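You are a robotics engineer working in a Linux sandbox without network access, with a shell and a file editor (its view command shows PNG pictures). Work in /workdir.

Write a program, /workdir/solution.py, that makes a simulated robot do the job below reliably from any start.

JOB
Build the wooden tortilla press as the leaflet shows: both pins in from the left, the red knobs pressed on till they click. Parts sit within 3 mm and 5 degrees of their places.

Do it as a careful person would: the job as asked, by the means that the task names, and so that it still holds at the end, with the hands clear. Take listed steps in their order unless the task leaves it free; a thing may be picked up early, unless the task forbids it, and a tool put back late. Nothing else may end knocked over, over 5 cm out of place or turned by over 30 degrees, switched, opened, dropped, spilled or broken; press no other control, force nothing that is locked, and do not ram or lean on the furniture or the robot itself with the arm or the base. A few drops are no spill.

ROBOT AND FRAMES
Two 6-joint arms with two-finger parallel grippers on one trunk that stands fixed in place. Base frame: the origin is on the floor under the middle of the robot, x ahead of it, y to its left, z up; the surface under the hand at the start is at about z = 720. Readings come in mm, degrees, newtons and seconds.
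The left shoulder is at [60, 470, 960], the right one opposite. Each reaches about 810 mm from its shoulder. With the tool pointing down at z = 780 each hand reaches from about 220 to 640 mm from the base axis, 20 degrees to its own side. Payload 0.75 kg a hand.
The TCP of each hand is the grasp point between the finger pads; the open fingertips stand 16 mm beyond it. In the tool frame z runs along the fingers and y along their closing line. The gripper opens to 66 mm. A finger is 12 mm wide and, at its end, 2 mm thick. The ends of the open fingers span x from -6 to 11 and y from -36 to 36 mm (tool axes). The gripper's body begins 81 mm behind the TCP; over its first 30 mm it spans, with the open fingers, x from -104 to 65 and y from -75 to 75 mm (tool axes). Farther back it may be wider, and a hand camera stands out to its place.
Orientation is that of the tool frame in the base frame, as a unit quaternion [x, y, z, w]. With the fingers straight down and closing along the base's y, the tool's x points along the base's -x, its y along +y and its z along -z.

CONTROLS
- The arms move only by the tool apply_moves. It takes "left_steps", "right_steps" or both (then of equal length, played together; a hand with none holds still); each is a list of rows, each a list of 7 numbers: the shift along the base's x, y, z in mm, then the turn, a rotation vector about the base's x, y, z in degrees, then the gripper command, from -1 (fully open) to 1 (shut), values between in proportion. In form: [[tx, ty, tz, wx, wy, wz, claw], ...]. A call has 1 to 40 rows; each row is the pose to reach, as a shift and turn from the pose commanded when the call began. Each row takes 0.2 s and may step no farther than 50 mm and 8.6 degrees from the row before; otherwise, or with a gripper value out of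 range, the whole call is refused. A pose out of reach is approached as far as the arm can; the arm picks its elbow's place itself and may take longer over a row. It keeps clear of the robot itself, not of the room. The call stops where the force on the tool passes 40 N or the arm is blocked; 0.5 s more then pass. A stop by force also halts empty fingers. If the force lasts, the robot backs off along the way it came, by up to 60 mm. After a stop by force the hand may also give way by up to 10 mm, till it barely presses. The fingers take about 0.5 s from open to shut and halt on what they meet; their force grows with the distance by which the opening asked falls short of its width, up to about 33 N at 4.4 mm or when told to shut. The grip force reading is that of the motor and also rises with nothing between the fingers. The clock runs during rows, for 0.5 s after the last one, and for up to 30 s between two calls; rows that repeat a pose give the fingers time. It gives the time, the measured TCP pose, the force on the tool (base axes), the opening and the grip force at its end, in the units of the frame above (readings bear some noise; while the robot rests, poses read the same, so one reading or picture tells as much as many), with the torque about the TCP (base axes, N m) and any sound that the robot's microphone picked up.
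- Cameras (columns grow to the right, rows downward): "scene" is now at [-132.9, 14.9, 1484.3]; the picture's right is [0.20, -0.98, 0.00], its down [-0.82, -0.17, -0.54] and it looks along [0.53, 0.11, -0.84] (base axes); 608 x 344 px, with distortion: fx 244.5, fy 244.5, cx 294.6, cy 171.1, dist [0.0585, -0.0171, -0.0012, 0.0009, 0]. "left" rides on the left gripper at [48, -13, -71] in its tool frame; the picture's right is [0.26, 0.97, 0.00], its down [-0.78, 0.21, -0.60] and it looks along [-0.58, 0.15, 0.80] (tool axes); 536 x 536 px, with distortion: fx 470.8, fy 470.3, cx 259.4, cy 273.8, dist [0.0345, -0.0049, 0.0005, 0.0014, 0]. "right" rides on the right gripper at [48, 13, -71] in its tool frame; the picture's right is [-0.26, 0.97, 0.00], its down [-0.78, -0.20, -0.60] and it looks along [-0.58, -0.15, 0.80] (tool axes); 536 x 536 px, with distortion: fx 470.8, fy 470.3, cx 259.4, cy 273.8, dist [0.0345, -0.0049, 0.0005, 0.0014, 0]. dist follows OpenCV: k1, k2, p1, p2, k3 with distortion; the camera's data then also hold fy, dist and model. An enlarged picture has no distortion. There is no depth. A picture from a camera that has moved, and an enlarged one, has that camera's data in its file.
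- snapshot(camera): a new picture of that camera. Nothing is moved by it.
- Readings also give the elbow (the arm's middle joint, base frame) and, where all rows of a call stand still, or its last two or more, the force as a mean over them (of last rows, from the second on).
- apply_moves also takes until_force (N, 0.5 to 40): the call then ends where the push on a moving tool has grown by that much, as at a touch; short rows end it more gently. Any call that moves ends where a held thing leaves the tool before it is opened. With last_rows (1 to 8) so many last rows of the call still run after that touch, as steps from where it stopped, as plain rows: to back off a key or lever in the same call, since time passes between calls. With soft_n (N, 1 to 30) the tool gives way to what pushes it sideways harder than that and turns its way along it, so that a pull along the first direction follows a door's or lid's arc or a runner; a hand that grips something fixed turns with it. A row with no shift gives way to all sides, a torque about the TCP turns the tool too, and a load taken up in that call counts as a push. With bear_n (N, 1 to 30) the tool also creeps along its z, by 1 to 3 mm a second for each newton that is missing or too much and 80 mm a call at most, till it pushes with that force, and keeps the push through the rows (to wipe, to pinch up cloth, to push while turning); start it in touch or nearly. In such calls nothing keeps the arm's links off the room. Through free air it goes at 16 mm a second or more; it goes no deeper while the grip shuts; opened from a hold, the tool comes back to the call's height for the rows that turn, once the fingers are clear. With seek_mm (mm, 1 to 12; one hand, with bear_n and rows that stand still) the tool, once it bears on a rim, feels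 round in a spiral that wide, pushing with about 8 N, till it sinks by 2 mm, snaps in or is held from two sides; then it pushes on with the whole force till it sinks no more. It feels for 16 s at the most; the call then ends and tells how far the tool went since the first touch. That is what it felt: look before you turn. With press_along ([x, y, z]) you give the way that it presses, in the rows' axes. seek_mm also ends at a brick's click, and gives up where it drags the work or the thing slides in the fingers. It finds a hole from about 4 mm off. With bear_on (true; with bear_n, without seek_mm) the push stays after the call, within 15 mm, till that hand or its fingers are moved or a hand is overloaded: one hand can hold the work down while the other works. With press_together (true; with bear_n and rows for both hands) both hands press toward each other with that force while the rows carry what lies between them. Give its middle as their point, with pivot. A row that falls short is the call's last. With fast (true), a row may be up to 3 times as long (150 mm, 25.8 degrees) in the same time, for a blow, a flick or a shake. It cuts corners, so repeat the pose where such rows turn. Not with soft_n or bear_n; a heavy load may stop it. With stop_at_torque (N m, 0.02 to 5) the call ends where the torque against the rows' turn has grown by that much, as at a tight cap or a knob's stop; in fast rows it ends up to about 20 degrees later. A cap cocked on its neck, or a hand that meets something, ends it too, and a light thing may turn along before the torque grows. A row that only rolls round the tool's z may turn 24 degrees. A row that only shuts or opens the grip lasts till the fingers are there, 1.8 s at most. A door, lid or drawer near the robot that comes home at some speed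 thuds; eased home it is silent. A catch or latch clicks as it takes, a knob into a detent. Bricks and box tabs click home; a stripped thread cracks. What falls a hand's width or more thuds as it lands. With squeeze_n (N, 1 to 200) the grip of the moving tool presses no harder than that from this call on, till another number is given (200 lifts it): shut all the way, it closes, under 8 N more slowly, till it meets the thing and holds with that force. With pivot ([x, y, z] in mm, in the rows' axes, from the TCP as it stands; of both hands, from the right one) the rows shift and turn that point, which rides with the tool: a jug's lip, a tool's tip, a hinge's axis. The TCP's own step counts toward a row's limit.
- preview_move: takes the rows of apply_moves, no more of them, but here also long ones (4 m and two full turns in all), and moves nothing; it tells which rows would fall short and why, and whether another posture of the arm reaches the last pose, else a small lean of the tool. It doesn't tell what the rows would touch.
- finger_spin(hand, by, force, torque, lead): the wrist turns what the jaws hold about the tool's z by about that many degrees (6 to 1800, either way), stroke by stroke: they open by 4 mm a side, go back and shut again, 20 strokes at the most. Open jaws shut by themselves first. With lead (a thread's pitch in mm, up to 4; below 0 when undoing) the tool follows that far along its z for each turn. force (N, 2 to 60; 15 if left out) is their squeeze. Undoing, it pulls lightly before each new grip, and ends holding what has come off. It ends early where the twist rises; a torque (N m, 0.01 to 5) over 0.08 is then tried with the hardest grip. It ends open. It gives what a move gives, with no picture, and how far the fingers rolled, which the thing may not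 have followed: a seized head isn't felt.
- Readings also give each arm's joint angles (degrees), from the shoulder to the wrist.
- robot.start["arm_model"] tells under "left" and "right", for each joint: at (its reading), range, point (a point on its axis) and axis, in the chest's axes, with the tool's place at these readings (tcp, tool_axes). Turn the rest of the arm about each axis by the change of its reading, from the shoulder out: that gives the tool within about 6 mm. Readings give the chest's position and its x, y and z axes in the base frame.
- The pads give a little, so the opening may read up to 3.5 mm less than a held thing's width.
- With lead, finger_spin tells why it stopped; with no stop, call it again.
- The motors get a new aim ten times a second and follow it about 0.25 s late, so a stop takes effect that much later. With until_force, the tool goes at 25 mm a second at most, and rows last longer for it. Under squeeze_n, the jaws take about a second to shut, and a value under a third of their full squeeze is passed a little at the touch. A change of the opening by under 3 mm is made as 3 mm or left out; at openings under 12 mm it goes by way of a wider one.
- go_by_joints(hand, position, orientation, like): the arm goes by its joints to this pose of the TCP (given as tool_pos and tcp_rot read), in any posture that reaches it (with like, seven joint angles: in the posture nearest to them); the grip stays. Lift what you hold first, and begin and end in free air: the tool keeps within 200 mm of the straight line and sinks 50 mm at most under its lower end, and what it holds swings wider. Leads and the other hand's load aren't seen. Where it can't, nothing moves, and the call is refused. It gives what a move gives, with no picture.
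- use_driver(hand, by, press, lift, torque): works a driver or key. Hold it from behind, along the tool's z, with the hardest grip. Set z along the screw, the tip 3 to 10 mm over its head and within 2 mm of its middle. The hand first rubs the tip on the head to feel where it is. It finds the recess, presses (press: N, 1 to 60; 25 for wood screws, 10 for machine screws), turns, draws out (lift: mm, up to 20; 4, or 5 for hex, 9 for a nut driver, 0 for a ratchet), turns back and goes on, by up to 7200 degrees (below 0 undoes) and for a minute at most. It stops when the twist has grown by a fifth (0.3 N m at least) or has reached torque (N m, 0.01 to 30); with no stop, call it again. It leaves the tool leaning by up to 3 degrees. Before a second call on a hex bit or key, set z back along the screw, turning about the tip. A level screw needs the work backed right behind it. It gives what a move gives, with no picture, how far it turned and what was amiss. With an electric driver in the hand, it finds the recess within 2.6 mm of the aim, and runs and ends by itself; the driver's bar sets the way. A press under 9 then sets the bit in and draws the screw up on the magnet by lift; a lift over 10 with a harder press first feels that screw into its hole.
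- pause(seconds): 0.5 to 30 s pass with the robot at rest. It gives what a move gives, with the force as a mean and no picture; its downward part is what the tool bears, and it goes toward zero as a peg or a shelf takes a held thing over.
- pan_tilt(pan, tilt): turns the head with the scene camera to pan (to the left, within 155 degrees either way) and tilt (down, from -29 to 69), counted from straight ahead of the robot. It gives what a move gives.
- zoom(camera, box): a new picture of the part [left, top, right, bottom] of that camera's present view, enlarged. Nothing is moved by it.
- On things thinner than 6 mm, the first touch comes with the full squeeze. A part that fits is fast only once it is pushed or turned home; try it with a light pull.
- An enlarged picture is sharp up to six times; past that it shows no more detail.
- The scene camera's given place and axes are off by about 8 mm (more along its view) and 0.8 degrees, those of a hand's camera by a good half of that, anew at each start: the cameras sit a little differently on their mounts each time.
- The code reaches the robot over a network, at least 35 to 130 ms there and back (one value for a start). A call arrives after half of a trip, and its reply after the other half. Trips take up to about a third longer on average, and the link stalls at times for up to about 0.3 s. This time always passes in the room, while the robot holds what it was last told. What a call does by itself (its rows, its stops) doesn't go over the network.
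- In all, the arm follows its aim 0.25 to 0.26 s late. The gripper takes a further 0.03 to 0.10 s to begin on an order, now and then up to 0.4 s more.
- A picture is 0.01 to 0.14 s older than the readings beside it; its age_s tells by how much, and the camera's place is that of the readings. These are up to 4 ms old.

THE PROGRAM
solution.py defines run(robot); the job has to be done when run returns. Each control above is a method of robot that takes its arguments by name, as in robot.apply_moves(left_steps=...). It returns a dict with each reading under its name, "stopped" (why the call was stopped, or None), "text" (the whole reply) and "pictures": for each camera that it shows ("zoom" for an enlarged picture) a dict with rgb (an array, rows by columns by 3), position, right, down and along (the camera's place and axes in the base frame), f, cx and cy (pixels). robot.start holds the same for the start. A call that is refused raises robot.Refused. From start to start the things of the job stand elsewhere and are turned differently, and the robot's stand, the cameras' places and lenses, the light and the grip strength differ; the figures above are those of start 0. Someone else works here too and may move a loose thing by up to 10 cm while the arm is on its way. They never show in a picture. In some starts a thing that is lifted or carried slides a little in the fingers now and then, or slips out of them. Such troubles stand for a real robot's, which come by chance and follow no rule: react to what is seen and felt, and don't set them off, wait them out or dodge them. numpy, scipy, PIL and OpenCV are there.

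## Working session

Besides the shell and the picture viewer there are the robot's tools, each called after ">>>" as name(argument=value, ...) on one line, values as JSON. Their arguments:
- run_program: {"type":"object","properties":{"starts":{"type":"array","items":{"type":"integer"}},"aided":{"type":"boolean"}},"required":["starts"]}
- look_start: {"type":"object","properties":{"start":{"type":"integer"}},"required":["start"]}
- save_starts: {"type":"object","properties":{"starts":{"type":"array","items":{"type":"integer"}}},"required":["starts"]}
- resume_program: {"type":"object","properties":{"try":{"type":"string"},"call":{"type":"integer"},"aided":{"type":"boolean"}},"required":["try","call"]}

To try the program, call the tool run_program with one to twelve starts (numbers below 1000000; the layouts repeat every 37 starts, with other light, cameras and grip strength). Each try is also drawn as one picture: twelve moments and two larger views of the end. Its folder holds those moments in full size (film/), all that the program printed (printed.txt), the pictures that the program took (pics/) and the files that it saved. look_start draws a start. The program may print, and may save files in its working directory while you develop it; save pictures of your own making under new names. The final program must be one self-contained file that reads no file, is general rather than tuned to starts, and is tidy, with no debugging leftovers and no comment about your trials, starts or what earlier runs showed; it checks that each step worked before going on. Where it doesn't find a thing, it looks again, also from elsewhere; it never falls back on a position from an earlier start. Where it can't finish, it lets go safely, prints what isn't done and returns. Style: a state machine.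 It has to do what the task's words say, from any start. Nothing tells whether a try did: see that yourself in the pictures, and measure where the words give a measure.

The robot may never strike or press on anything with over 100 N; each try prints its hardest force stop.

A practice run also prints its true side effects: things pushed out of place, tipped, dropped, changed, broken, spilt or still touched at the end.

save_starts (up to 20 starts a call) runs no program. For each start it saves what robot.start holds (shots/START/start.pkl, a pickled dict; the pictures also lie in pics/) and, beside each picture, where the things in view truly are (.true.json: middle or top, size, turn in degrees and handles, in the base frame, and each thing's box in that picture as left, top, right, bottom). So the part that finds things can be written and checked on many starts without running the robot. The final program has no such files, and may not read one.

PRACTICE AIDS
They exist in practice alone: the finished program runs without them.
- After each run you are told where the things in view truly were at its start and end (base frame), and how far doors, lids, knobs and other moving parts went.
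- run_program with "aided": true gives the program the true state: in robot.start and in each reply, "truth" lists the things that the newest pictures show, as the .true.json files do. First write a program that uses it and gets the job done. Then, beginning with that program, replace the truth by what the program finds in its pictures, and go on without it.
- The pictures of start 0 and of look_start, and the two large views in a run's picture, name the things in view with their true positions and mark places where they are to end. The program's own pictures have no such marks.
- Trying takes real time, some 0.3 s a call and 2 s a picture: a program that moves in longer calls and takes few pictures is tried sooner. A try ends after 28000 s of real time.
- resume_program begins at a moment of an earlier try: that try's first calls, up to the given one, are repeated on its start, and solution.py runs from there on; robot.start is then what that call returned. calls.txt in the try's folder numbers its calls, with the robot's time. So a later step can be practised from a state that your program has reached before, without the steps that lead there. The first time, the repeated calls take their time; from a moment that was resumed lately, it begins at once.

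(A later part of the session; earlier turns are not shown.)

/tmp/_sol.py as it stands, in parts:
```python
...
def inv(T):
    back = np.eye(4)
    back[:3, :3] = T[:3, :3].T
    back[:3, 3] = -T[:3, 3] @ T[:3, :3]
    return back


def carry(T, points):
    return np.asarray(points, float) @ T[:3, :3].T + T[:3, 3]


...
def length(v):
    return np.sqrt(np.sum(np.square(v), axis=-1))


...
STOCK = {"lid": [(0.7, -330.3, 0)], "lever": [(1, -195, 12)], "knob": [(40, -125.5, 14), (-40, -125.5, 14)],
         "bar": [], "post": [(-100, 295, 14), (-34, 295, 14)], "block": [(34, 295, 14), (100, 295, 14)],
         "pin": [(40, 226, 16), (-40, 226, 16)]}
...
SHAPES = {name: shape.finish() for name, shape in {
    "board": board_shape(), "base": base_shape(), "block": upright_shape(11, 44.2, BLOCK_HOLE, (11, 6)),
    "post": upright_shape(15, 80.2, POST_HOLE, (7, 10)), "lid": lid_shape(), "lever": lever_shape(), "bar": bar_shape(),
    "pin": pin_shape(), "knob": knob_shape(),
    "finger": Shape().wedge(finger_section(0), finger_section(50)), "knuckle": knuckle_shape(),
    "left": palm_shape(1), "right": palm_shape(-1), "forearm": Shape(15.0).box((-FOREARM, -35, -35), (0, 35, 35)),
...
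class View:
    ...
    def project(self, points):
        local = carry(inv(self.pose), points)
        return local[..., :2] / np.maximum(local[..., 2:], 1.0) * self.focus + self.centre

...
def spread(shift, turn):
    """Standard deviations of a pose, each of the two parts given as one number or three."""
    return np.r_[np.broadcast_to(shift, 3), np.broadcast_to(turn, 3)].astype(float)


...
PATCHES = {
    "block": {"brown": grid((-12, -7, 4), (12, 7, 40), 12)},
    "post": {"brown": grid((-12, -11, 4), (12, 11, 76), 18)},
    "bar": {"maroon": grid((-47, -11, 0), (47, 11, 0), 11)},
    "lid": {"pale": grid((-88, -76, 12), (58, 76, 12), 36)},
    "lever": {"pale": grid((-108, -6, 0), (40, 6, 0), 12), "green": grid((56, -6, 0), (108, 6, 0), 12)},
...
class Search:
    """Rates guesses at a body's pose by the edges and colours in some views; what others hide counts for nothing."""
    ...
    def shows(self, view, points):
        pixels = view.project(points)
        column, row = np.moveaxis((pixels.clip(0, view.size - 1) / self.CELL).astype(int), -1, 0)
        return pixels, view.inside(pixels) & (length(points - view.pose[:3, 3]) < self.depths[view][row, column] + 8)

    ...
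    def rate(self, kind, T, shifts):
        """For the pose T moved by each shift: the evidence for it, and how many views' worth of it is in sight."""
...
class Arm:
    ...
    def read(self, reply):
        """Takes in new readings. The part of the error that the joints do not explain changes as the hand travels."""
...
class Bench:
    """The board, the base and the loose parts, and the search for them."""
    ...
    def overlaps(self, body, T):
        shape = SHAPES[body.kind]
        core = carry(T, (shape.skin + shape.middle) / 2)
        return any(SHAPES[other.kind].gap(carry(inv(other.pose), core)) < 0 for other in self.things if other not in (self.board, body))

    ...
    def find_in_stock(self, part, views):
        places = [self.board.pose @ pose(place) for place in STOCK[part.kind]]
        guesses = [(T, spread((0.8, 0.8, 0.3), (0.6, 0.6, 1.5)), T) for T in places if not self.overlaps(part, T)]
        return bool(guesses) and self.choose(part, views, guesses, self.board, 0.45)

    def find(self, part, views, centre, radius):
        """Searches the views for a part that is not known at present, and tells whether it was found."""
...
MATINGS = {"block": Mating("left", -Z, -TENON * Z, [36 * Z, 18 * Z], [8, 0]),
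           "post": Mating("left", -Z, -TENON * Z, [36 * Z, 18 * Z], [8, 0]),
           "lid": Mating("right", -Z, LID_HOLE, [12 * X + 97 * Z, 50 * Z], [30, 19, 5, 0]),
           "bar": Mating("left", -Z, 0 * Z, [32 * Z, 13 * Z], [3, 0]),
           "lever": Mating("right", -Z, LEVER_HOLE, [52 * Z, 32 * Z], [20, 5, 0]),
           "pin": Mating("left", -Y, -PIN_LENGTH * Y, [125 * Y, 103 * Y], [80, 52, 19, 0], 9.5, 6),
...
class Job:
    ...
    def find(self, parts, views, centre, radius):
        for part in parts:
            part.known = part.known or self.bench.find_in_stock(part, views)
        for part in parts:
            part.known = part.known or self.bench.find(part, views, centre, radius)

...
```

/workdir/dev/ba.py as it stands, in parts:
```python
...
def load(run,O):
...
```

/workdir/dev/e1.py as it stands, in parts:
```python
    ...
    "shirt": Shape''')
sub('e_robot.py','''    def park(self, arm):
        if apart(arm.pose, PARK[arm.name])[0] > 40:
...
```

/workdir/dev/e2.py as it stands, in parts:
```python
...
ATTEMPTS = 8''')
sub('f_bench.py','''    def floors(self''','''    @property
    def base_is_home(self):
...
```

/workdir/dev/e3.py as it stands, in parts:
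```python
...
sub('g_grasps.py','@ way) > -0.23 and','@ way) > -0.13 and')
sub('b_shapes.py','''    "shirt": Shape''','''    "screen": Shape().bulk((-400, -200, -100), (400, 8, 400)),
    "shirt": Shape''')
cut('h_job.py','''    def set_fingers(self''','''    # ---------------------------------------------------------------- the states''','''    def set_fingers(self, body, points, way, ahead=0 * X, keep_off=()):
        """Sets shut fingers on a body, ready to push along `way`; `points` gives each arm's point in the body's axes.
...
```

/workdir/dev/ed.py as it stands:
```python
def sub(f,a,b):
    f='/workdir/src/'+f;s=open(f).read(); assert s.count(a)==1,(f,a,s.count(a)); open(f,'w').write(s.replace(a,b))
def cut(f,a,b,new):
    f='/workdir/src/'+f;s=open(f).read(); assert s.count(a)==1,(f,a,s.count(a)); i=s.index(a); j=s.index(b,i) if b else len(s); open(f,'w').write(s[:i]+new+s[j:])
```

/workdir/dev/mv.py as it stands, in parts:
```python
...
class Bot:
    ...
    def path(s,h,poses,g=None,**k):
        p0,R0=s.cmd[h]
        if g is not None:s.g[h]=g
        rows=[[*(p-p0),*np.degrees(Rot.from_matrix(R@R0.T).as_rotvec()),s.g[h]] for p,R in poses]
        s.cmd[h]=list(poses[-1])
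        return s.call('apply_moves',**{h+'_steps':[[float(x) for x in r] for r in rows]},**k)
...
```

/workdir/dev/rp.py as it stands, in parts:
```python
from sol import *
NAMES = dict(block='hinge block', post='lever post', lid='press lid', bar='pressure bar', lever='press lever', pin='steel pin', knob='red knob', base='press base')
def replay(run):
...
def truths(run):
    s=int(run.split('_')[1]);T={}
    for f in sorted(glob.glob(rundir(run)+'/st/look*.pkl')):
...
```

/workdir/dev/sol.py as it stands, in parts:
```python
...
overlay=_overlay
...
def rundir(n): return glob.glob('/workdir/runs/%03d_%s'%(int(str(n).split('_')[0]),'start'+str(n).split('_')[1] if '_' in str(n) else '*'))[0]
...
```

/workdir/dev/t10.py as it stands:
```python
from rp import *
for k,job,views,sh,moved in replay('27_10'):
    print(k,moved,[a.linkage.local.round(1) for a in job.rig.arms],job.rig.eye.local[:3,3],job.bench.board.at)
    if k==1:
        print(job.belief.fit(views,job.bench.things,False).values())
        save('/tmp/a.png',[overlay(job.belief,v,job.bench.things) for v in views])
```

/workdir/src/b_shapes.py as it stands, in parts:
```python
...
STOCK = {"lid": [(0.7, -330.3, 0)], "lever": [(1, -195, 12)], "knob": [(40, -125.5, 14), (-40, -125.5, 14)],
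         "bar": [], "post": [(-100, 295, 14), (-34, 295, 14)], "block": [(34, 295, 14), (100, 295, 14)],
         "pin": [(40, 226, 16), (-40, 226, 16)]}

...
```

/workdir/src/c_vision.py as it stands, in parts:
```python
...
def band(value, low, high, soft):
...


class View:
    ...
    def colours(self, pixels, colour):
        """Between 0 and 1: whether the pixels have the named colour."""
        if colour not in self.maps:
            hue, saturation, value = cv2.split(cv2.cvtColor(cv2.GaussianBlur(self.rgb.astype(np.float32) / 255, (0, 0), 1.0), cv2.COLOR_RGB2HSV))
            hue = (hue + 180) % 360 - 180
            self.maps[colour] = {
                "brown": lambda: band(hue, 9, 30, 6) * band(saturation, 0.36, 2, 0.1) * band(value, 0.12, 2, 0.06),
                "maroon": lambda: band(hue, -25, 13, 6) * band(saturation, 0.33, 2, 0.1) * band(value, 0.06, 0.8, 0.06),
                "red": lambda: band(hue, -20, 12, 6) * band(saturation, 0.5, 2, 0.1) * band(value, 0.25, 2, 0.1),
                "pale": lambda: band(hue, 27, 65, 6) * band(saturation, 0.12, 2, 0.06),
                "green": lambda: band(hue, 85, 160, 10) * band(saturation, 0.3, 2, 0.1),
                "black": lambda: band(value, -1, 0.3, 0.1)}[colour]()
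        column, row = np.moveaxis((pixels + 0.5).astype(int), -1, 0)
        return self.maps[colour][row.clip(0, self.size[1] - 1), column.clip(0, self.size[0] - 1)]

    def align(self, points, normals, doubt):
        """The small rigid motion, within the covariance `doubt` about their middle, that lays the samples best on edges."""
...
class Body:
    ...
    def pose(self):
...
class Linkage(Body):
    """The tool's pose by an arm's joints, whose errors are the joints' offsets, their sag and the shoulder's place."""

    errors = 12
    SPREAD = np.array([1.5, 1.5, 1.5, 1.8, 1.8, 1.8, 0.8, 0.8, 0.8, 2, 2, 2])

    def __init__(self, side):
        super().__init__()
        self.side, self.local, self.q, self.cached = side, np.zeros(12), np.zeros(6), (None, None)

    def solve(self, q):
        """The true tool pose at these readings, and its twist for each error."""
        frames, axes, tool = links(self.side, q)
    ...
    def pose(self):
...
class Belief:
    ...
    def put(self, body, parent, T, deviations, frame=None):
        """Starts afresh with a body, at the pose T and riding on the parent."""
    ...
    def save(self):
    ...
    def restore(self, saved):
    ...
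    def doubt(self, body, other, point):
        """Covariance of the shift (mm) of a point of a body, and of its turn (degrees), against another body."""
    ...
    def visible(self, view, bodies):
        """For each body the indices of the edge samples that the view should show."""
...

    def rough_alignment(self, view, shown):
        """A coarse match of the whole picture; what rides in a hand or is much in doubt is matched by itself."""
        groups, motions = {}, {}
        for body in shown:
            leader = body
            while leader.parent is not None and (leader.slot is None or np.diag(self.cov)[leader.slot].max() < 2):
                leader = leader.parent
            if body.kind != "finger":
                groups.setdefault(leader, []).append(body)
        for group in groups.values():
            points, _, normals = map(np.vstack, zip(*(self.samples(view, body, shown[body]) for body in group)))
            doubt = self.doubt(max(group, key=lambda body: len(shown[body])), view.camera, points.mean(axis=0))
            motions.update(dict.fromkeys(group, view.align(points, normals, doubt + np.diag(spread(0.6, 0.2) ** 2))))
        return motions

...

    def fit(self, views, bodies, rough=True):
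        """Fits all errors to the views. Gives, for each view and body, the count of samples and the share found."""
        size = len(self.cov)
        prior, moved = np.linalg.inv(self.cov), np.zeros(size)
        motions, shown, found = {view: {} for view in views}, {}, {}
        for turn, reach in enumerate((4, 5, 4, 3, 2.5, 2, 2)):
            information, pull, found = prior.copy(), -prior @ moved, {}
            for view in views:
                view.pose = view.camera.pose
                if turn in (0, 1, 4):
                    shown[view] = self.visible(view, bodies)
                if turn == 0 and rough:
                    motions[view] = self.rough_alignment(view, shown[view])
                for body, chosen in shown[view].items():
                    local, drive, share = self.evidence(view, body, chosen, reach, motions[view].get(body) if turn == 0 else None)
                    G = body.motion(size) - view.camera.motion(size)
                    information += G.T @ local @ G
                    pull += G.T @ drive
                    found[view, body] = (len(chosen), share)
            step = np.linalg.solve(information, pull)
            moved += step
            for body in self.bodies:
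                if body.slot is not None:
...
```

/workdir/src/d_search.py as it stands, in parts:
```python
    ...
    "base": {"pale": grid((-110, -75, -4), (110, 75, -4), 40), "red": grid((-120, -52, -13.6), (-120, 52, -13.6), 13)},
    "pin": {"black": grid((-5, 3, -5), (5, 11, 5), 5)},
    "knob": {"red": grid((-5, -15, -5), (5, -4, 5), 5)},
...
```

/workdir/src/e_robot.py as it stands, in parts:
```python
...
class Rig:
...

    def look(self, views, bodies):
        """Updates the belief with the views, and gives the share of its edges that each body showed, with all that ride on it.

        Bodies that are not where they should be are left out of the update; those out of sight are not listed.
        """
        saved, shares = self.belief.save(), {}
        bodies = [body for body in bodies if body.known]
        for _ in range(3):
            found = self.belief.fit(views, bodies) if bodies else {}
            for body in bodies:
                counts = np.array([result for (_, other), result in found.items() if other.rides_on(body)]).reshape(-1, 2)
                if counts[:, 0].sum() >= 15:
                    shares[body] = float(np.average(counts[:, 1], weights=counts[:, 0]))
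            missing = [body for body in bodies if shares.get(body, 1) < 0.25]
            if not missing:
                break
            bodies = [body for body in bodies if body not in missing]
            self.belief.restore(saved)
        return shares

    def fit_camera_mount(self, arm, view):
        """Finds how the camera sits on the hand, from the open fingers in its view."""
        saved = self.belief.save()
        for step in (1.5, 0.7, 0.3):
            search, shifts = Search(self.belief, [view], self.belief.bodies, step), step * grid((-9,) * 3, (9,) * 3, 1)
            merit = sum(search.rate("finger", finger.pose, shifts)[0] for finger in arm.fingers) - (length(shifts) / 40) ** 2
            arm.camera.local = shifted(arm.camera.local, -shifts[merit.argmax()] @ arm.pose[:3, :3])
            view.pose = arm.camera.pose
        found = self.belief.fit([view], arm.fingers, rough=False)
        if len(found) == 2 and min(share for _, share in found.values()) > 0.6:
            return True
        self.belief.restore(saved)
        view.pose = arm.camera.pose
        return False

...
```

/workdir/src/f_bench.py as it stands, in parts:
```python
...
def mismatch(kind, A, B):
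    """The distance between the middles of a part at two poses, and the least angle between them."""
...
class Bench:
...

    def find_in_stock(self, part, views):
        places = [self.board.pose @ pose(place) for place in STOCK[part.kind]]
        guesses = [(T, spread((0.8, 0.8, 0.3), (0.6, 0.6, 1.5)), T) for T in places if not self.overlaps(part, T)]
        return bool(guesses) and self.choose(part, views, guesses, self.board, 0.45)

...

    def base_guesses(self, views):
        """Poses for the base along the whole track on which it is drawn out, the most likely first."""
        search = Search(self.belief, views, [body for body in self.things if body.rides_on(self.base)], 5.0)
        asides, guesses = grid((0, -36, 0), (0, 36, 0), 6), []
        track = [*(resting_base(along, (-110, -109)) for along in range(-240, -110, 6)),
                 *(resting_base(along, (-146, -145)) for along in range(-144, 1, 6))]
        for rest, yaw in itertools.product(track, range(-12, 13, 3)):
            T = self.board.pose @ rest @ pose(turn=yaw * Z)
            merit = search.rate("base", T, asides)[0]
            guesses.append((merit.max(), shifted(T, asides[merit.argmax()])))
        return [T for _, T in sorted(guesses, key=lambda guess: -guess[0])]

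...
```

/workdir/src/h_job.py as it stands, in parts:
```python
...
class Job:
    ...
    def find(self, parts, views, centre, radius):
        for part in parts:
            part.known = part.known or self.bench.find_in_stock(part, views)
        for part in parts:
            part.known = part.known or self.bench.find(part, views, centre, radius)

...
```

View /tmp/a.png

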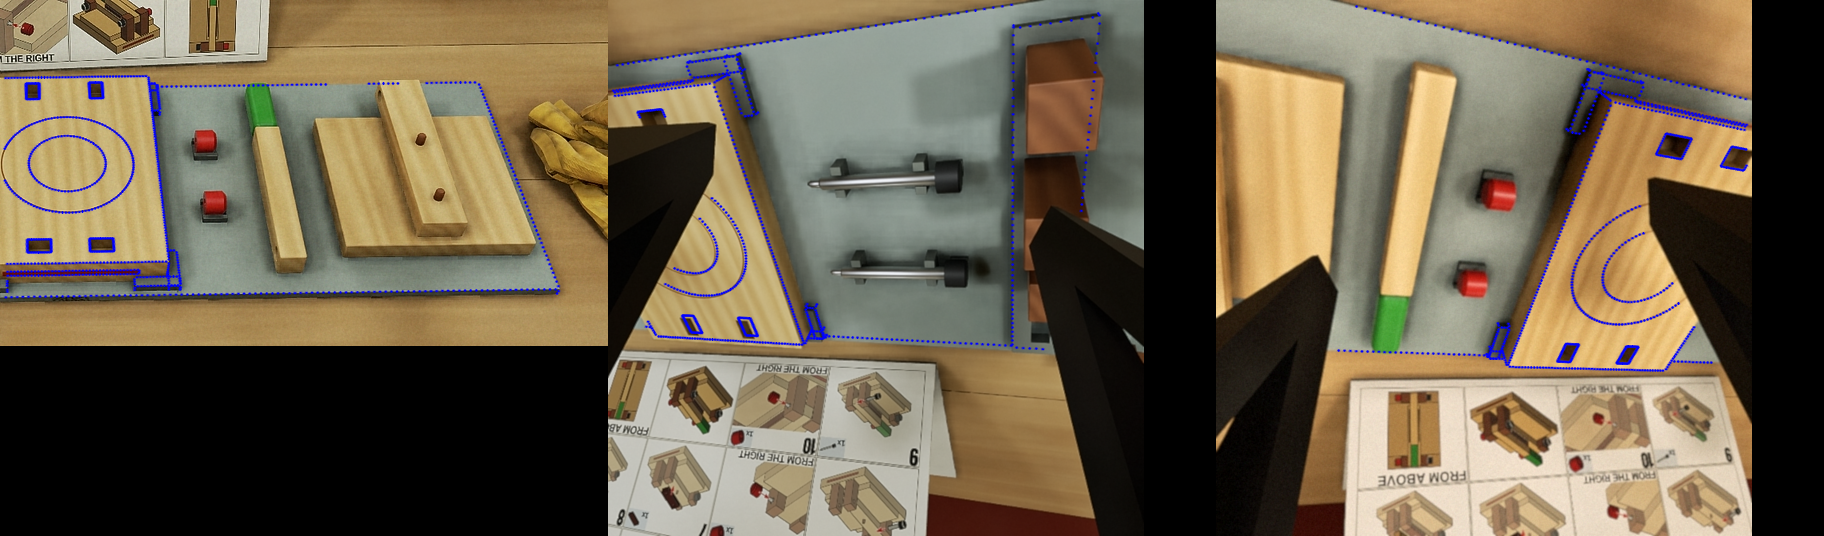

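```bash
cd /workdir/dev; python3 - <<'EOF'
from ed import *
sub('c_vision.py','''    def rough_alignment(self, view, shown):
        """A coarse match of the whole picture; what rides in a hand or is much in doubt is matched by itself."""''','''    def rough_alignment(self, view, shown, scope):
        """A coarse match of the whole picture; what rides in a hand or is much in doubt is matched by itself."""''')
sub('c_vision.py','view.align(points, normals, doubt + np.diag','view.align(points, normals, scope**2 * doubt + np.diag')
cut('c_vision.py','    def fit(self, views','                for body, chosen in shown[view]','''    def fit(self, views, bodies, scopes=(1.0,)):
        """Fits all errors to the views, after coarse matches within these shares of the doubt.

        Gives, for each view and body, the count of samples and the share of them that was found.
        """
        size = len(self.cov)
        prior, moved = np.linalg.inv(self.cov), np.zeros(size)
        motions, shown, found = {view: {} for view in views}, {}, {}
        for turn, reach in enumerate((4, 5, 4) * len(scopes) + (3, 2.5, 2, 2)):
            information, pull, found = prior.copy(), -prior @ moved, {}
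            scope = scopes[turn // 3] if turn % 3 == 0 and turn // 3 < len(scopes) else 0
            for view in views:
                view.pose = view.camera.pose
                if turn == 0 or turn % 3 == 1:
                    shown[view] = self.visible(view, bodies)
                motions[view] = self.rough_alignment(view, shown[view], scope) if scope else {}
''')
sub('c_vision.py','reach, motions[view].get(body) if turn == 0 else None)','reach, motions[view].get(body))')
sub('c_vision.py','motions, shown, found = {view: {} for view in views}, {}, {}','shown, found = {}, {}')
sub('c_vision.py','motions[view] = self.rough','motions = self.rough')
sub('c_vision.py','motions[view].get(body)','motions.get(body)')
sub('e_robot.py','arm.fingers, rough=False)','arm.fingers, [0])')
sub('e_robot.py','def look(self, views, bodies):','def look(self, views, bodies, scopes=(1.0,)):')
sub('e_robot.py','self.belief.fit(views, bodies) if bodies','self.belief.fit(views, bodies, scopes) if bodies')
sub('c_vision.py','band(hue, 9, 30, 6) * band(saturation, 0.36','band(hue, 16, 31, 4) * band(saturation, 0.36')
sub('c_vision.py','band(hue, -25, 13, 6) * band(saturation, 0.33','band(hue, -10, 18.5, 4) * band(saturation, 0.33')
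EOF
sed -i 's/if b.kind==.finger.\])/if b.kind=="finger"],(1.3,0.5,0.2) if k==1 else (1,))/' rp.py; sed -i 's/job.bench.things,False/job.bench.things,[0]/' t10.py; python3 t10.py
```

```text
0 [(np.float64(0.0), np.float64(0.0)), (np.float64(0.0), np.float64(0.0))] [array([0., 0., 0., 0., 0., 0., 0., 0., 0., 0., 0., 0.]), array([0., 0., 0., 0., 0., 0., 0., 0., 0., 0., 0., 0.])] [-126.12    0.77 1501.64] [589.84 -20.01 727.53]
1 [(np.float64(3.9317852188297193), np.float64(7.428317097685301)), (np.float64(0.8065605766156079), np.float64(2.6155913366784946))] [array([-2.3, -0.2,  0.3,  5. ,  0.1,  2. , -0.1,  0.1,  0. , -0.1,  0.3, -0. ]), array([-0.6,  0.5, -0.5,  1.3,  1.4,  0.9,  0.1, -0.1,  0. ,  0.5,  0.2,  0.4])] [-130.42   -7.74 1497.72] [585.74 -38.62 726.69]
dict_values([(306, np.float32(0.9620458)), (644, np.float32(0.99995553)), (316, np.float32(0.895541)), (439, np.float32(0.9923824)), (225, np.float32(0.9016748)), (571, np.float32(0.9628312))])
2 [(np.float64(3.654659525572658), np.float64(0.20841506887969768)), (np.float64(2.3789225719993645), np.float64(0.18769984401268178))] [array([-1.8,  0.1,  0.4,  5. , -0.3,  2.6, -0.1, -0. ,  0.2,  0.1,  0.9,  0.2]), array([-1. ,  0.4, -0.3,  1.3,  1.3,  0.3,  0.1, -0.1,  0. ,  0.5, -0. ,  0.3])] [-130.78  -13.08 1496.77] [586.13 -41.54 726.14]
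3 [(np.float64(1.0531402092813198), np.float64(0.26757471764133334)), (np.float64(0.6820520848647483), np.float64(0.024820428614703294))] [array([-1.8,  0. ,  0.2,  5.1, -0.1,  2.7, -0.1, -0.1,  0.1,  0.2,  1. , -0.2]), array([-1.1,  0.4, -0.3,  1.3,  1.4,  0.2,  0.1, -0.1,  0. ,  0.5, -0.1,  0.3])] [-130.77  -14.17 1497.56] [586.09 -42.29 726.74]
4 [(np.float64(1.5789684900886511), np.float64(0.32546977854419923)), (np.float64(0.8235139737422934), np.float64(0.044936137307072264))] [array([-1.7, -0. ,  0.2,  5.3, -0.3,  2.7,  0.1, -0.1, -0.2,  0.2,  1.2, -0.1]), array([-1.2,  0.4, -0.3,  1.3,  1.4,  0.1,  0.1, -0.1,  0. ,  0.5, -0.1,  0.3])] [-130.46  -15.35 1497.46] [586.26 -43.46 726.54]
```

```bash
cd /workdir/dev; python3 - <<'EOF'
from ed import *
sub('c_vision.py','[1.5, 1.5, 1.5, 1.8, 1.8, 1.8, 0.8','[1.5, 1.5, 1.5, 2.2, 2.2, 2.2, 0.8')
EOF
cat > t_find.py <<'EOF'
from rp import *
def err(job,T,kind,P):
    base=[t for t in T if t['name']=='press base'][0];off=job.base.middle-base['centre']
    d=[carry(P,SHAPES[kind].middle)-off-t['centre'] for t in T if t['name']==NAMES[kind]]
    return min(d,key=length)
def choose(self, body, views, guesses, parent, least):
    belief, judge = self.belief, Search(self.belief, views, [body], 1.2)
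    saved, best = belief.save(), (0.0, None)
    for G, deviations, frame in guesses:
        belief.put(body, parent, G, deviations, frame)
        counts = np.array(list(belief.fit(views, [body]).values())).reshape(-1, 2)
        merit, seen = (value[0] for value in judge.rate(body.kind, body.pose, np.zeros((1, 3))))
        share=counts[:, 0] @ counts[:, 1] / max(counts[:, 0].sum(), 1)
        merit += (share - 0.6) * seen
        e=err(job,T,body.kind,body.pose)
        R.append((s,k,body.kind,least,merit/max(seen,1e-3),seen,share,length(e),self.overlaps(body, body.pose),body.pose[2,2]))
        if merit > max(best[0], least * seen) and seen > 0.3 and not self.overlaps(body, body.pose):
            best = (merit, belief.save())
        belief.restore(saved)
    belief.restore(best[1] or saved)
    for view in views: view.pose = view.camera.pose
    return best[1] is not None
Bench.choose=choose
R=[]
for s in map(int,sys.argv[2:]):
    run='27_%d'%s;T=truths(run);t=time.time();when={}
    for k,job,views,sh,moved in replay(run):
        if k<2: continue
        parts=[p for p in job.bench.parts if MATINGS[p.kind].hand=='left']
        job.find(parts,views,carry(job.bench.board.pose,(20,340,20)),185)
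        for p in parts:
            if p.known: when.setdefault(p,k)
    print(s,'%.0fs'%(time.time()-t),*['%s@%s %.1f'%(p.kind,when.get(p),length(err(job,T,p.kind,p.pose))) for p in parts],flush=True)
pickle.dump(R,open(sys.argv[1],'wb'))
EOF
export OMP_NUM_THREADS=1 OPENBLAS_NUM_THREADS=1; python3 t_find.py /tmp/r1.pkl 0 2 3 4 5 6 > /tmp/o1 & python3 t_find.py /tmp/r2.pkl 7 8 9 10 11 12 > /tmp/o2; wait; cat /tmp/o1 /tmp/o2
python3 - <<'EOF'
import pickle,numpy as np
R=pickle.load(open('/tmp/r1.pkl','rb'))+pickle.load(open('/tmp/r2.pkl','rb'))
good=[r for r in R if r[7]<3.2 and not r[8]];bad=[r for r in R if r[7]>=3.2 and not r[8]]
f=lambda r:'%d/%d %s least%.2f m%.2f seen%.2f sh%.2f e%.1f up%.1f'%(*r[:8],r[9])
print('worst good');[print(f(r)) for r in sorted(good,key=lambda r:r[4])[:14]]
print('best bad');[print(f(r)) for r in sorted(bad,key=lambda r:-r[4])[:22]]
EOF
```

```text
0 27s bar@2 5.3 post@2 3.8 post@2 2.8 block@2 3.7 block@2 3.7 pin@2 9.4 pin@3 1.7
2 18s bar@2 2.0 post@2 1.7 post@2 1.8 block@2 1.9 block@2 2.2 pin@2 1.3 pin@2 11.3
3 27s bar@2 1.3 post@2 0.8 post@2 0.8 block@2 0.8 block@2 1.0 pin@3 2.8 pin@4 7.5
4 22s bar@2 2.8 post@2 1.8 post@2 1.9 block@2 2.8 block@2 1.3 pin@2 3.9 pin@2 9.2
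5 14s bar@2 1.4 post@2 0.7 post@2 0.6 block@2 0.8 block@2 1.7 pin@2 1.0 pin@2 3.1
6 23s bar@2 1.0 post@2 0.8 post@2 0.6 block@2 0.7 block@2 1.1 pin@2 1.4 pin@2 9.5
7 17s bar@2 2.1 post@2 1.4 post@2 1.3 block@2 1.3 block@2 1.8 pin@2 1.1 pin@2 10.7
8 23s bar@2 2.9 post@2 1.8 post@2 1.3 block@2 2.0 block@2 2.1 pin@2 1.7 pin@3 1.1
9 22s bar@2 4.7 post@2 3.2 post@2 3.1 block@2 4.7 block@2 2.3 pin@2 2.5 pin@2 12.4
10 14s bar@2 0.7 post@2 0.3 post@2 0.2 block@2 0.2 block@2 0.5 pin@2 2.1 pin@2 1.8
11 28s bar@2 2.8 post@2 1.7 post@2 1.0 block@2 1.8 block@2 2.2 pin@2 9.5 pin@2 10.5
12 16s bar@2 3.3 post@2 2.6 post@2 2.4 block@2 2.4 block@2 4.7 pin@2 1.9 pin@3 1.5
worst good
8/2 pin least0.45 m-0.62 seen1.00 sh0.59 e1.6 up1.0
8/2 pin least0.45 m-0.61 seen1.00 sh0.60 e1.6 up1.0
0/2 pin least0.45 m-0.19 seen1.56 sh0.63 e1.9 up1.0
0/2 pin least0.45 m-0.19 seen1.56 sh0.63 e1.9 up1.0
11/2 pin least0.45 m-0.16 seen1.48 sh0.65 e1.2 up1.0
11/2 pin least0.45 m-0.16 seen1.48 sh0.65 e1.2 up1.0
3/2 bar least0.40 m-0.02 seen2.00 sh0.40 e2.5 up0.0
11/2 post least0.40 m0.07 seen1.35 sh0.43 e2.0 up-1.0
6/2 block least0.40 m0.11 seen2.00 sh0.47 e1.9 up1.0
9/2 pin least0.45 m0.13 seen1.65 sh0.78 e2.1 up1.0
9/2 pin least0.45 m0.13 seen1.65 sh0.78 e2.2 up1.0
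9/2 bar least0.40 m0.14 seen1.81 sh0.41 e2.7 up-0.1
0/2 block least0.40 m0.15 seen2.00 sh0.48 e3.0 up1.0
11/2 bar least0.40 m0.16 seen2.00 sh0.40 e3.1 up0.1
best bad
0/2 bar least0.40 m1.25 seen1.83 sh0.99 e5.0 up1.0
9/2 bar least0.40 m1.16 seen1.85 sh0.96 e4.2 up1.0
9/2 bar least0.40 m1.15 seen1.85 sh0.96 e4.3 up1.0
9/2 bar least0.40 m1.15 seen1.85 sh0.96 e4.3 up1.0
12/2 block least0.40 m1.03 seen1.39 sh0.95 e4.2 up0.0
9/2 block least0.40 m1.00 seen2.00 sh0.94 e4.2 up1.0
9/2 block least0.40 m1.00 seen2.00 sh0.94 e4.1 up1.0
0/2 post least0.45 m0.99 seen2.00 sh0.91 e3.4 up1.0
0/2 block least0.40 m0.97 seen2.00 sh0.95 e3.4 up1.0
0/2 block least0.40 m0.96 seen2.00 sh0.95 e3.4 up1.0
7/2 block least0.40 m0.94 seen2.00 sh0.90 e4.0 up1.0
0/2 block least0.45 m0.92 seen2.00 sh0.90 e3.5 up1.0
0/2 block least0.40 m0.91 seen2.00 sh0.93 e4.7 up1.0
10/2 block least0.40 m0.80 seen2.00 sh0.83 e4.4 up1.0
0/2 bar least0.40 m0.75 seen1.72 sh0.70 e17.6 up1.0
4/2 bar least0.40 m0.73 seen1.95 sh0.69 e11.4 up1.0
9/2 pin least0.40 m0.71 seen1.27 sh0.80 e12.6 up1.0
12/2 block least0.40 m0.69 seen1.38 sh0.75 e14.7 up-0.0
12/2 bar least0.40 m0.65 seen1.56 sh0.66 e12.1 up1.0
4/2 bar least0.40 m0.60 seen1.82 sh0.70 e9.6 up0.1
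5/2 block least0.40 m0.59 seen2.00 sh0.76 e15.3 up-0.0
6/2 post least0.40 m0.59 seen1.53 sh0.63 e9.3 up-1.0
```

```bash
cd /workdir/dev; cat > t_pin.py <<'EOF'
from rp import *
ims=[]
for s in (8,0,11,3):
    run='27_%d'%s
    for k,job,views,sh,moved in replay(run):
        if k<2: continue
        pins=[p for p in job.bench.parts if p.kind=='pin']
        for p in job.bench.parts:
            if p.kind in('post','block'): p.known=p.known or job.bench.find_in_stock(p,views)
        for p,pl in zip(pins,STOCK['pin']): job.belief.put(p,job.bench.board,job.bench.board.pose@pose(pl),spread(.5,.5))
        for v in views:
            hsv=cv2.cvtColor(cv2.GaussianBlur(v.rgb.astype(np.float32)/255,(0,0),1.0),cv2.COLOR_RGB2HSV)
            S=Search(job.belief,[v],pins,1.2)
            for p in pins:
                px,ok=S.shows(v,carry(p.pose,PATCHES['pin']['black']))
                c=hsv[px[ok,1].astype(int),px[ok,0].astype(int)]
                print(s,ok.sum(),np.percentile(c,(10,50,90),axis=0)[:,1:].T.round(2).tolist() if ok.any() else '',S.rate('pin',p.pose,np.zeros((1,3))))
            c=v.project(carry(job.bench.board.pose,(0,190,16))).astype(int)
            im=np.pad(overlay(job.belief,v,pins),((150,150),(150,150),(0,0)))
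            ims.append(cv2.resize(im[c[1]+30:c[1]+270,c[0]+30:c[0]+270],None,fx=1.7,fy=1.7))
        break
save('/tmp/a.png',ims,4)
EOF
python3 t_pin.py
```

```text
8 27 [[0.06, 0.08, 0.12], [0.11, 0.23, 0.27]] (array([0.46]), array([1.]))
8 27 [[0.61, 0.64, 0.69], [0.57, 0.65, 0.7]] (array([-0.61]), array([1.]))
8 27 [[0.07, 0.12, 0.29], [0.04, 0.16, 0.35]] (array([0.29]), array([0.7]))
8 0  (array([0.]), array([0.]))
0 27 [[0.15, 0.17, 0.27], [0.13, 0.28, 0.35]] (array([0.3]), array([1.]))
0 27 [[0.78, 0.8, 0.83], [0.41, 0.47, 0.5]] (array([-0.65]), array([1.]))
0 27 [[0.13, 0.19, 0.33], [0.05, 0.17, 0.35]] (array([0.35]), array([1.]))
0 27 [[0.13, 0.21, 0.36], [0.05, 0.15, 0.33]] (array([0.33]), array([0.58]))
11 27 [[0.14, 0.16, 0.22], [0.13, 0.24, 0.32]] (array([0.2]), array([1.]))
11 27 [[0.63, 0.68, 0.78], [0.52, 0.64, 0.71]] (array([-0.56]), array([1.]))
11 27 [[0.14, 0.21, 0.43], [0.05, 0.17, 0.31]] (array([0.4]), array([0.99]))
11 27 [[0.13, 0.21, 0.33], [0.06, 0.19, 0.36]] (array([0.29]), array([0.49]))
3 27 [[0.15, 0.17, 0.22], [0.14, 0.26, 0.39]] (array([0.11]), array([1.]))
3 27 [[0.14, 0.17, 0.2], [0.18, 0.27, 0.43]] (array([0.04]), array([1.]))
3 27 [[0.09, 0.14, 0.28], [0.07, 0.22, 0.44]] (array([0.25]), array([0.89]))
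3 27 [[0.08, 0.16, 0.26], [0.07, 0.25, 0.49]] (array([0.14]), array([0.36]))
```

View /tmp/a.png

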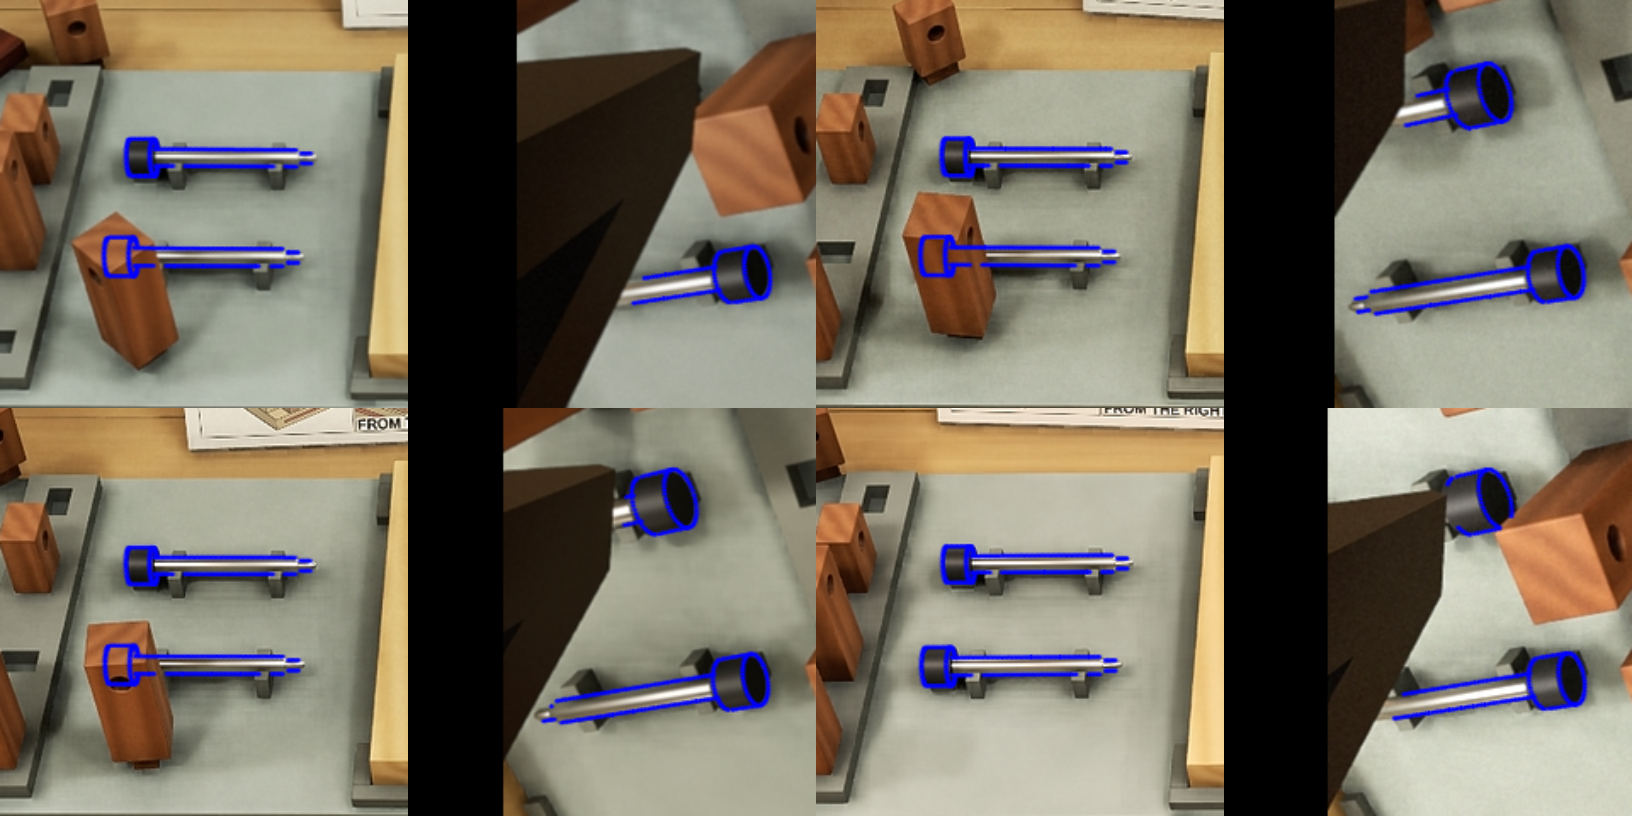

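```bash
cd /workdir/dev; python3 - <<'EOF'
from ed import *
sub('c_vision.py','''                "black": lambda: band(value, -1, 0.3, 0.1)}''','''                "dark": lambda: band(value / np.percentile(value, 75), -1, 0.66, 0.12) * band(saturation, -1, 0.55, 0.1),
                "black": lambda: band(value, -1, 0.3, 0.1)}''')
sub('d_search.py','"pin": {"black"','"pin": {"dark"')
sub('b_shapes.py','''         "bar": [], "post": [(-100, 295, 14), (-34, 295, 14)], "block": [(34, 295, 14), (100, 295, 14)],
         "pin"''','''         "post": [(-100, 295, 14), (-34, 295, 14)], "block": [(34, 295, 14), (100, 295, 14)], "bar": [],
         "pin"''')
cut('f_bench.py','    def find_in_stock','    def base_guesses','''    def stock_guesses(self, part):
        places = [self.board.pose @ pose(place) for place in STOCK[part.kind]]
        return [(T, spread((0.8, 0.8, 0.3), (0.6, 0.6, 1.5)), T) for T in places if not self.overlaps(part, T)]

    def find_in_stock(self, part, views):
        return self.choose(part, views, self.stock_guesses(part), self.board, 0.55)

    def find(self, part, views, centre, radius):
        """Searches the views for a part that is not known at present, and tells whether it was found."""
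        shape = SHAPES[part.kind]
        coarse, tilt, guesses = max(3.0, shape.size / 14), 4 if part.kind == "bar" else 1.5, []
        for T in self.guesses(part.kind, Search(self.belief, views, (), coarse), centre, radius):
            differences = (mismatch(part.kind, T, other) for other, _, _ in guesses)
            if all(distance > 3 * coarse or angle > 25 for distance, angle in differences) and not self.overlaps(part, T):
                guesses.append((T, spread((coarse, coarse, 0.6 * tilt), (tilt, tilt, 6)), pose(carry(T, shape.middle))))
            if len(guesses) == 7:
                break
        return self.choose(part, views, self.stock_guesses(part) + guesses, self.board, 0.55)

''')
sub('h_job.py','part.known = part.known or self.bench.find(part, views, centre, radius)','part.known = part.known or self.bench.find_in_stock(part, views) or self.bench.find(part, views, centre, radius)')
EOF
# reorder parts in replayed jobs
python3 - <<'EOF'
s=open('t_find.py').read()
s=s.replace("parts=[p for p in job.bench.parts if MATINGS[p.kind].hand=='left']","parts=sorted([p for p in job.bench.parts if MATINGS[p.kind].hand=='left'],key=lambda p:list(STOCK).index(p.kind))")
s=s.replace("        if k<2: continue\n","        if k==1:\n            for p in job.bench.parts:\n                if MATINGS[p.kind].hand=='right': job.bench.find_in_stock(p,views)\n        if k<2: continue\n")
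s=s.replace("""            if p.known: when.setdefault(p,k)
""","""            if p.known: when.setdefault(p,k)
        if k==3:
            sv=job.belief.save();n0=len(R)
            for hide,ask in (('block','post'),('post','block'),('bar','block'),('block','bar'),('post','bar'),('knob','pin')):
                H=[p for p in job.bench.parts if p.kind==hide][-1];H.known=False
                ghost=[p for p in job.bench.parts if p.kind=='lid'][0];ghost.known=False;ghost.kind=ask
                job.bench.find(ghost,views,carry(job.bench.board.pose,(20,340,20)),185);ghost.kind='lid'
                job.belief.restore(sv)
            R[n0:]=[(r[0],9,*r[2:]) for r in R[n0:]]
""")
s=s.replace("length(e),self.overlaps","length(e-OFF(body.pose)),self.overlaps").replace("R=[]\n","R=[]\nOFF=lambda P:0\n")
open('t_find.py','w').write(s)
open('t_find2.py','w').write('''
import pickle,numpy as np
R=pickle.load(open('/tmp/r1.pkl','rb'))+pickle.load(open('/tmp/r2.pkl','rb'))
best={}
for r in R:
    if r[1]<9 and r[7]<5.5 and not r[8] and r[5]>.3: best[r[:3]]=max(best.get(r[:3],r),r,key=lambda r:r[4])
f=lambda r:'%d/%d %s least%.2f m%.2f seen%.2f sh%.2f e%.1f up%.1f'%(*r[:8],r[9])
for kind in ('post','block','bar','pin','lid','lever','knob'): print(kind,[round(float(r[4]),2) for r in sorted(best.values(),key=lambda r:r[4]) if r[2]==kind])
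print('ghosts');[print(f(r)) for r in sorted([r for r in R if r[1]==9 and not r[8] and r[5]>.3],key=lambda r:-r[4])[:14]]
''')
EOF
export OMP_NUM_THREADS=1 OPENBLAS_NUM_THREADS=1; python3 t_find.py /tmp/r1.pkl 0 2 3 4 5 6 > /tmp/o1 & python3 t_find.py /tmp/r2.pkl 7 8 9 10 11 12 > /tmp/o2; wait; cat /tmp/o1 /tmp/o2; python3 t_find2.py
```

```text
0 50s post@2 3.9 post@2 2.8 block@2 3.7 block@2 3.7 bar@2 5.4 pin@2 5.0 pin@2 2.1
2 42s post@2 1.9 post@2 1.9 block@2 2.0 block@2 2.3 bar@2 2.2 pin@2 1.4 pin@2 9.4
3 44s post@2 0.7 post@2 0.7 block@2 0.8 block@2 1.0 bar@2 1.2 pin@2 1.2 pin@2 1.4
4 45s post@2 1.9 post@2 2.0 block@2 3.0 block@2 1.4 bar@2 2.9 pin@2 2.7 pin@2 1.4
5 40s post@2 0.7 post@2 0.7 block@2 0.8 block@2 1.8 bar@2 1.5 pin@2 1.0 pin@2 3.3
6 52s post@2 0.8 post@2 0.6 block@2 0.7 block@2 1.1 bar@2 1.0 pin@2 2.5 pin@2 1.4
7 38s post@2 1.3 post@2 1.2 block@2 1.2 block@2 1.7 bar@2 2.0 pin@2 1.1 pin@2 1.7
8 48s post@2 1.9 post@2 1.3 block@2 2.0 block@2 2.2 bar@2 3.0 pin@2 1.7 pin@2 1.1
9 47s post@2 3.4 post@2 3.3 block@2 4.9 block@2 2.5 bar@2 5.0 pin@2 2.6 pin@2 2.2
10 38s post@2 0.3 post@2 0.2 block@2 0.2 block@2 0.5 bar@2 0.6 pin@2 1.3 pin@2 4.1
11 46s post@2 1.5 post@2 0.9 block@2 1.7 block@2 2.2 bar@2 2.7 pin@2 2.8 pin@2 1.3
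12 41s post@2 2.5 post@2 2.4 block@2 2.3 block@2 4.5 bar@2 3.2 pin@2 1.8 pin@2 8.7
post [0.96, 1.0, 1.0, 1.0, 1.02, 1.05, 1.05, 1.06, 1.06, 1.07, 1.08, 1.08]
block [0.88, 0.93, 0.94, 0.95, 0.96, 0.97, 0.98, 1.0, 1.01, 1.02, 1.04, 1.06]
bar [0.98, 1.01, 1.14, 1.14, 1.15, 1.16, 1.19, 1.22, 1.22, 1.23, 1.25, 1.26]
pin [0.68, 0.7, 0.82, 0.84, 0.84, 0.84, 0.88, 0.89, 0.95, 0.98, 1.0, 1.0]
lid [1.02, 1.08, 1.09, 1.1, 1.11, 1.11, 1.12, 1.15, 1.16, 1.16, 1.16, 1.16]
lever [0.78, 0.83, 0.83, 0.83, 0.84, 0.84, 0.85, 0.85, 0.86, 0.87, 0.88, 0.89]
knob [0.79, 0.82, 0.83, 0.83, 0.84, 0.84, 0.84, 0.86, 0.86, 0.87, 0.89, 0.89]
ghosts
0/9 bar least0.55 m0.57 seen1.87 sh0.67 e22.0 up-0.1
0/9 bar least0.55 m0.57 seen1.87 sh0.67 e22.0 up-0.1
7/9 pin least0.55 m0.55 seen1.50 sh0.58 e18.8 up1.0
12/9 block least0.55 m0.51 seen1.87 sh0.51 e30.1 up-0.0
12/9 block least0.55 m0.51 seen1.87 sh0.51 e30.1 up-0.0
12/9 bar least0.55 m0.51 seen1.59 sh0.58 e31.0 up-0.1
12/9 bar least0.55 m0.51 seen1.59 sh0.58 e31.0 up-0.1
2/9 bar least0.55 m0.50 seen1.60 sh0.62 e34.9 up0.0
2/9 bar least0.55 m0.50 seen1.60 sh0.62 e34.9 up0.0
9/9 bar least0.55 m0.50 seen1.69 sh0.61 e27.7 up-0.0
9/9 bar least0.55 m0.50 seen1.69 sh0.61 e27.7 up-0.0
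8/9 block least0.55 m0.50 seen1.03 sh0.70 e150.4 up1.0
12/9 block least0.55 m0.49 seen1.78 sh0.55 e26.7 up0.0
12/9 block least0.55 m0.49 seen1.78 sh0.55 e26.7 up0.0
```

```bash
cd /workdir/dev; python3 - <<'EOF'
import pickle,numpy as np
R=pickle.load(open('/tmp/r1.pkl','rb'))+pickle.load(open('/tmp/r2.pkl','rb'))
f=lambda r:'%d/%d %s least%.2f m%.2f seen%.2f sh%.2f e%.1f up%.1f'%(*r[:8],r[9])
for r in R:
    if r[2]=='pin' and r[0] in(2,12,10) and r[1]<9 and r[4]>0.2: print(f(r),r[8])
EOF
cat > t_pick.py <<'EOF'
from sol import *
for run in ('26_3','17','18','19','20'):
    fs=sorted(glob.glob(rundir(run)+'/st/*.pkl'),key=lambda f:(os.path.basename(f).lstrip('lookstate')[:4],'state' in os.path.basename(f)))
    for a,b in zip(fs,fs[1:]):
        if a.endswith('pick.pkl') and '/look' in b:
            job,views,bodies,x,k,_=pickle.load(open(b,'rb'))
            sh=job.rig.look(views,bodies)
            arm=job.arm
            c=[p for p in job.bench.parts if p.kind==job.step.kind and p.known]
            if not c: continue
            part=min(c,key=lambda p:length(p.middle-arm.pose[:3,3]))
            judge=Search(job.belief,views,[part],1.2);m,seen=judge.rate(part.kind,part.pose,np.zeros((1,3)))
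            print(run,os.path.basename(b),part.kind,'share %.2f seen %.2f m %.2f'%(sh.get(part,0),seen[0],m[0]/seen[0]+sh.get(part,0)-.6))
EOF
python3 t_pick.py
```

```text
2/2 pin least0.55 m0.47 seen2.00 sh0.53 e3.5 up1.0 False
2/2 pin least0.55 m0.88 seen1.40 sh0.80 e1.5 up1.0 False
2/2 pin least0.55 m0.46 seen2.00 sh0.53 e3.5 up1.0 False
2/2 pin least0.55 m0.47 seen2.00 sh0.53 e3.5 up1.0 False
2/2 pin least0.55 m0.47 seen2.00 sh0.53 e3.5 up1.0 False
2/2 pin least0.55 m0.59 seen2.00 sh0.65 e10.3 up1.0 False
2/2 pin least0.55 m0.49 seen2.00 sh0.54 e7.3 up1.0 False
2/2 pin least0.55 m0.54 seen2.00 sh0.62 e10.2 up1.0 False
2/2 pin least0.55 m0.30 seen2.00 sh0.48 e11.1 up1.0 False
2/2 pin least0.55 m0.20 seen1.93 sh0.41 e10.7 up1.0 False
2/2 pin least0.55 m0.21 seen1.91 sh0.51 e17.7 up1.0 False
10/2 pin least0.55 m0.59 seen1.88 sh0.65 e1.9 up1.0 False
10/2 pin least0.55 m0.68 seen1.09 sh0.72 e3.7 up1.0 False
10/2 pin least0.55 m0.65 seen1.10 sh0.70 e3.9 up1.0 False
12/2 pin least0.55 m0.48 seen2.00 sh0.57 e1.0 up1.0 False
12/2 pin least0.55 m0.98 seen1.31 sh0.92 e1.6 up1.0 False
12/2 pin least0.55 m0.48 seen2.00 sh0.56 e1.1 up1.0 False
12/2 pin least0.55 m0.47 seen2.00 sh0.55 e1.2 up1.0 False
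12/2 pin least0.55 m0.47 seen2.00 sh0.55 e1.2 up1.0 False
12/2 pin least0.55 m0.62 seen2.00 sh0.71 e8.9 up1.0 False
12/2 pin least0.55 m0.47 seen2.00 sh0.59 e16.6 up1.0 False
12/2 pin least0.55 m0.51 seen1.98 sh0.60 e7.6 up1.0 False
26_3 look0064_012.pkl block share 0.91 seen 1.47 m 0.99
26_3 look0099_019.pkl block share 0.92 seen 1.51 m 1.08
26_3 look0135_026.pkl post share 0.99 seen 1.91 m 1.11Traceback (most recent call last):
  File "/workdir/dev/t_pick.py", line 11, in <module>
    part=min(c,key=lambda p:length(p.middle-arm.pose[:3,3]))
  File "/workdir/dev/t_pick.py", line 11, in <lambda>
    part=min(c,key=lambda p:length(p.middle-arm.pose[:3,3]))
                                            ^^^^^^^^
AttributeError: 'NoneType' object has no attribute 'pose'
```

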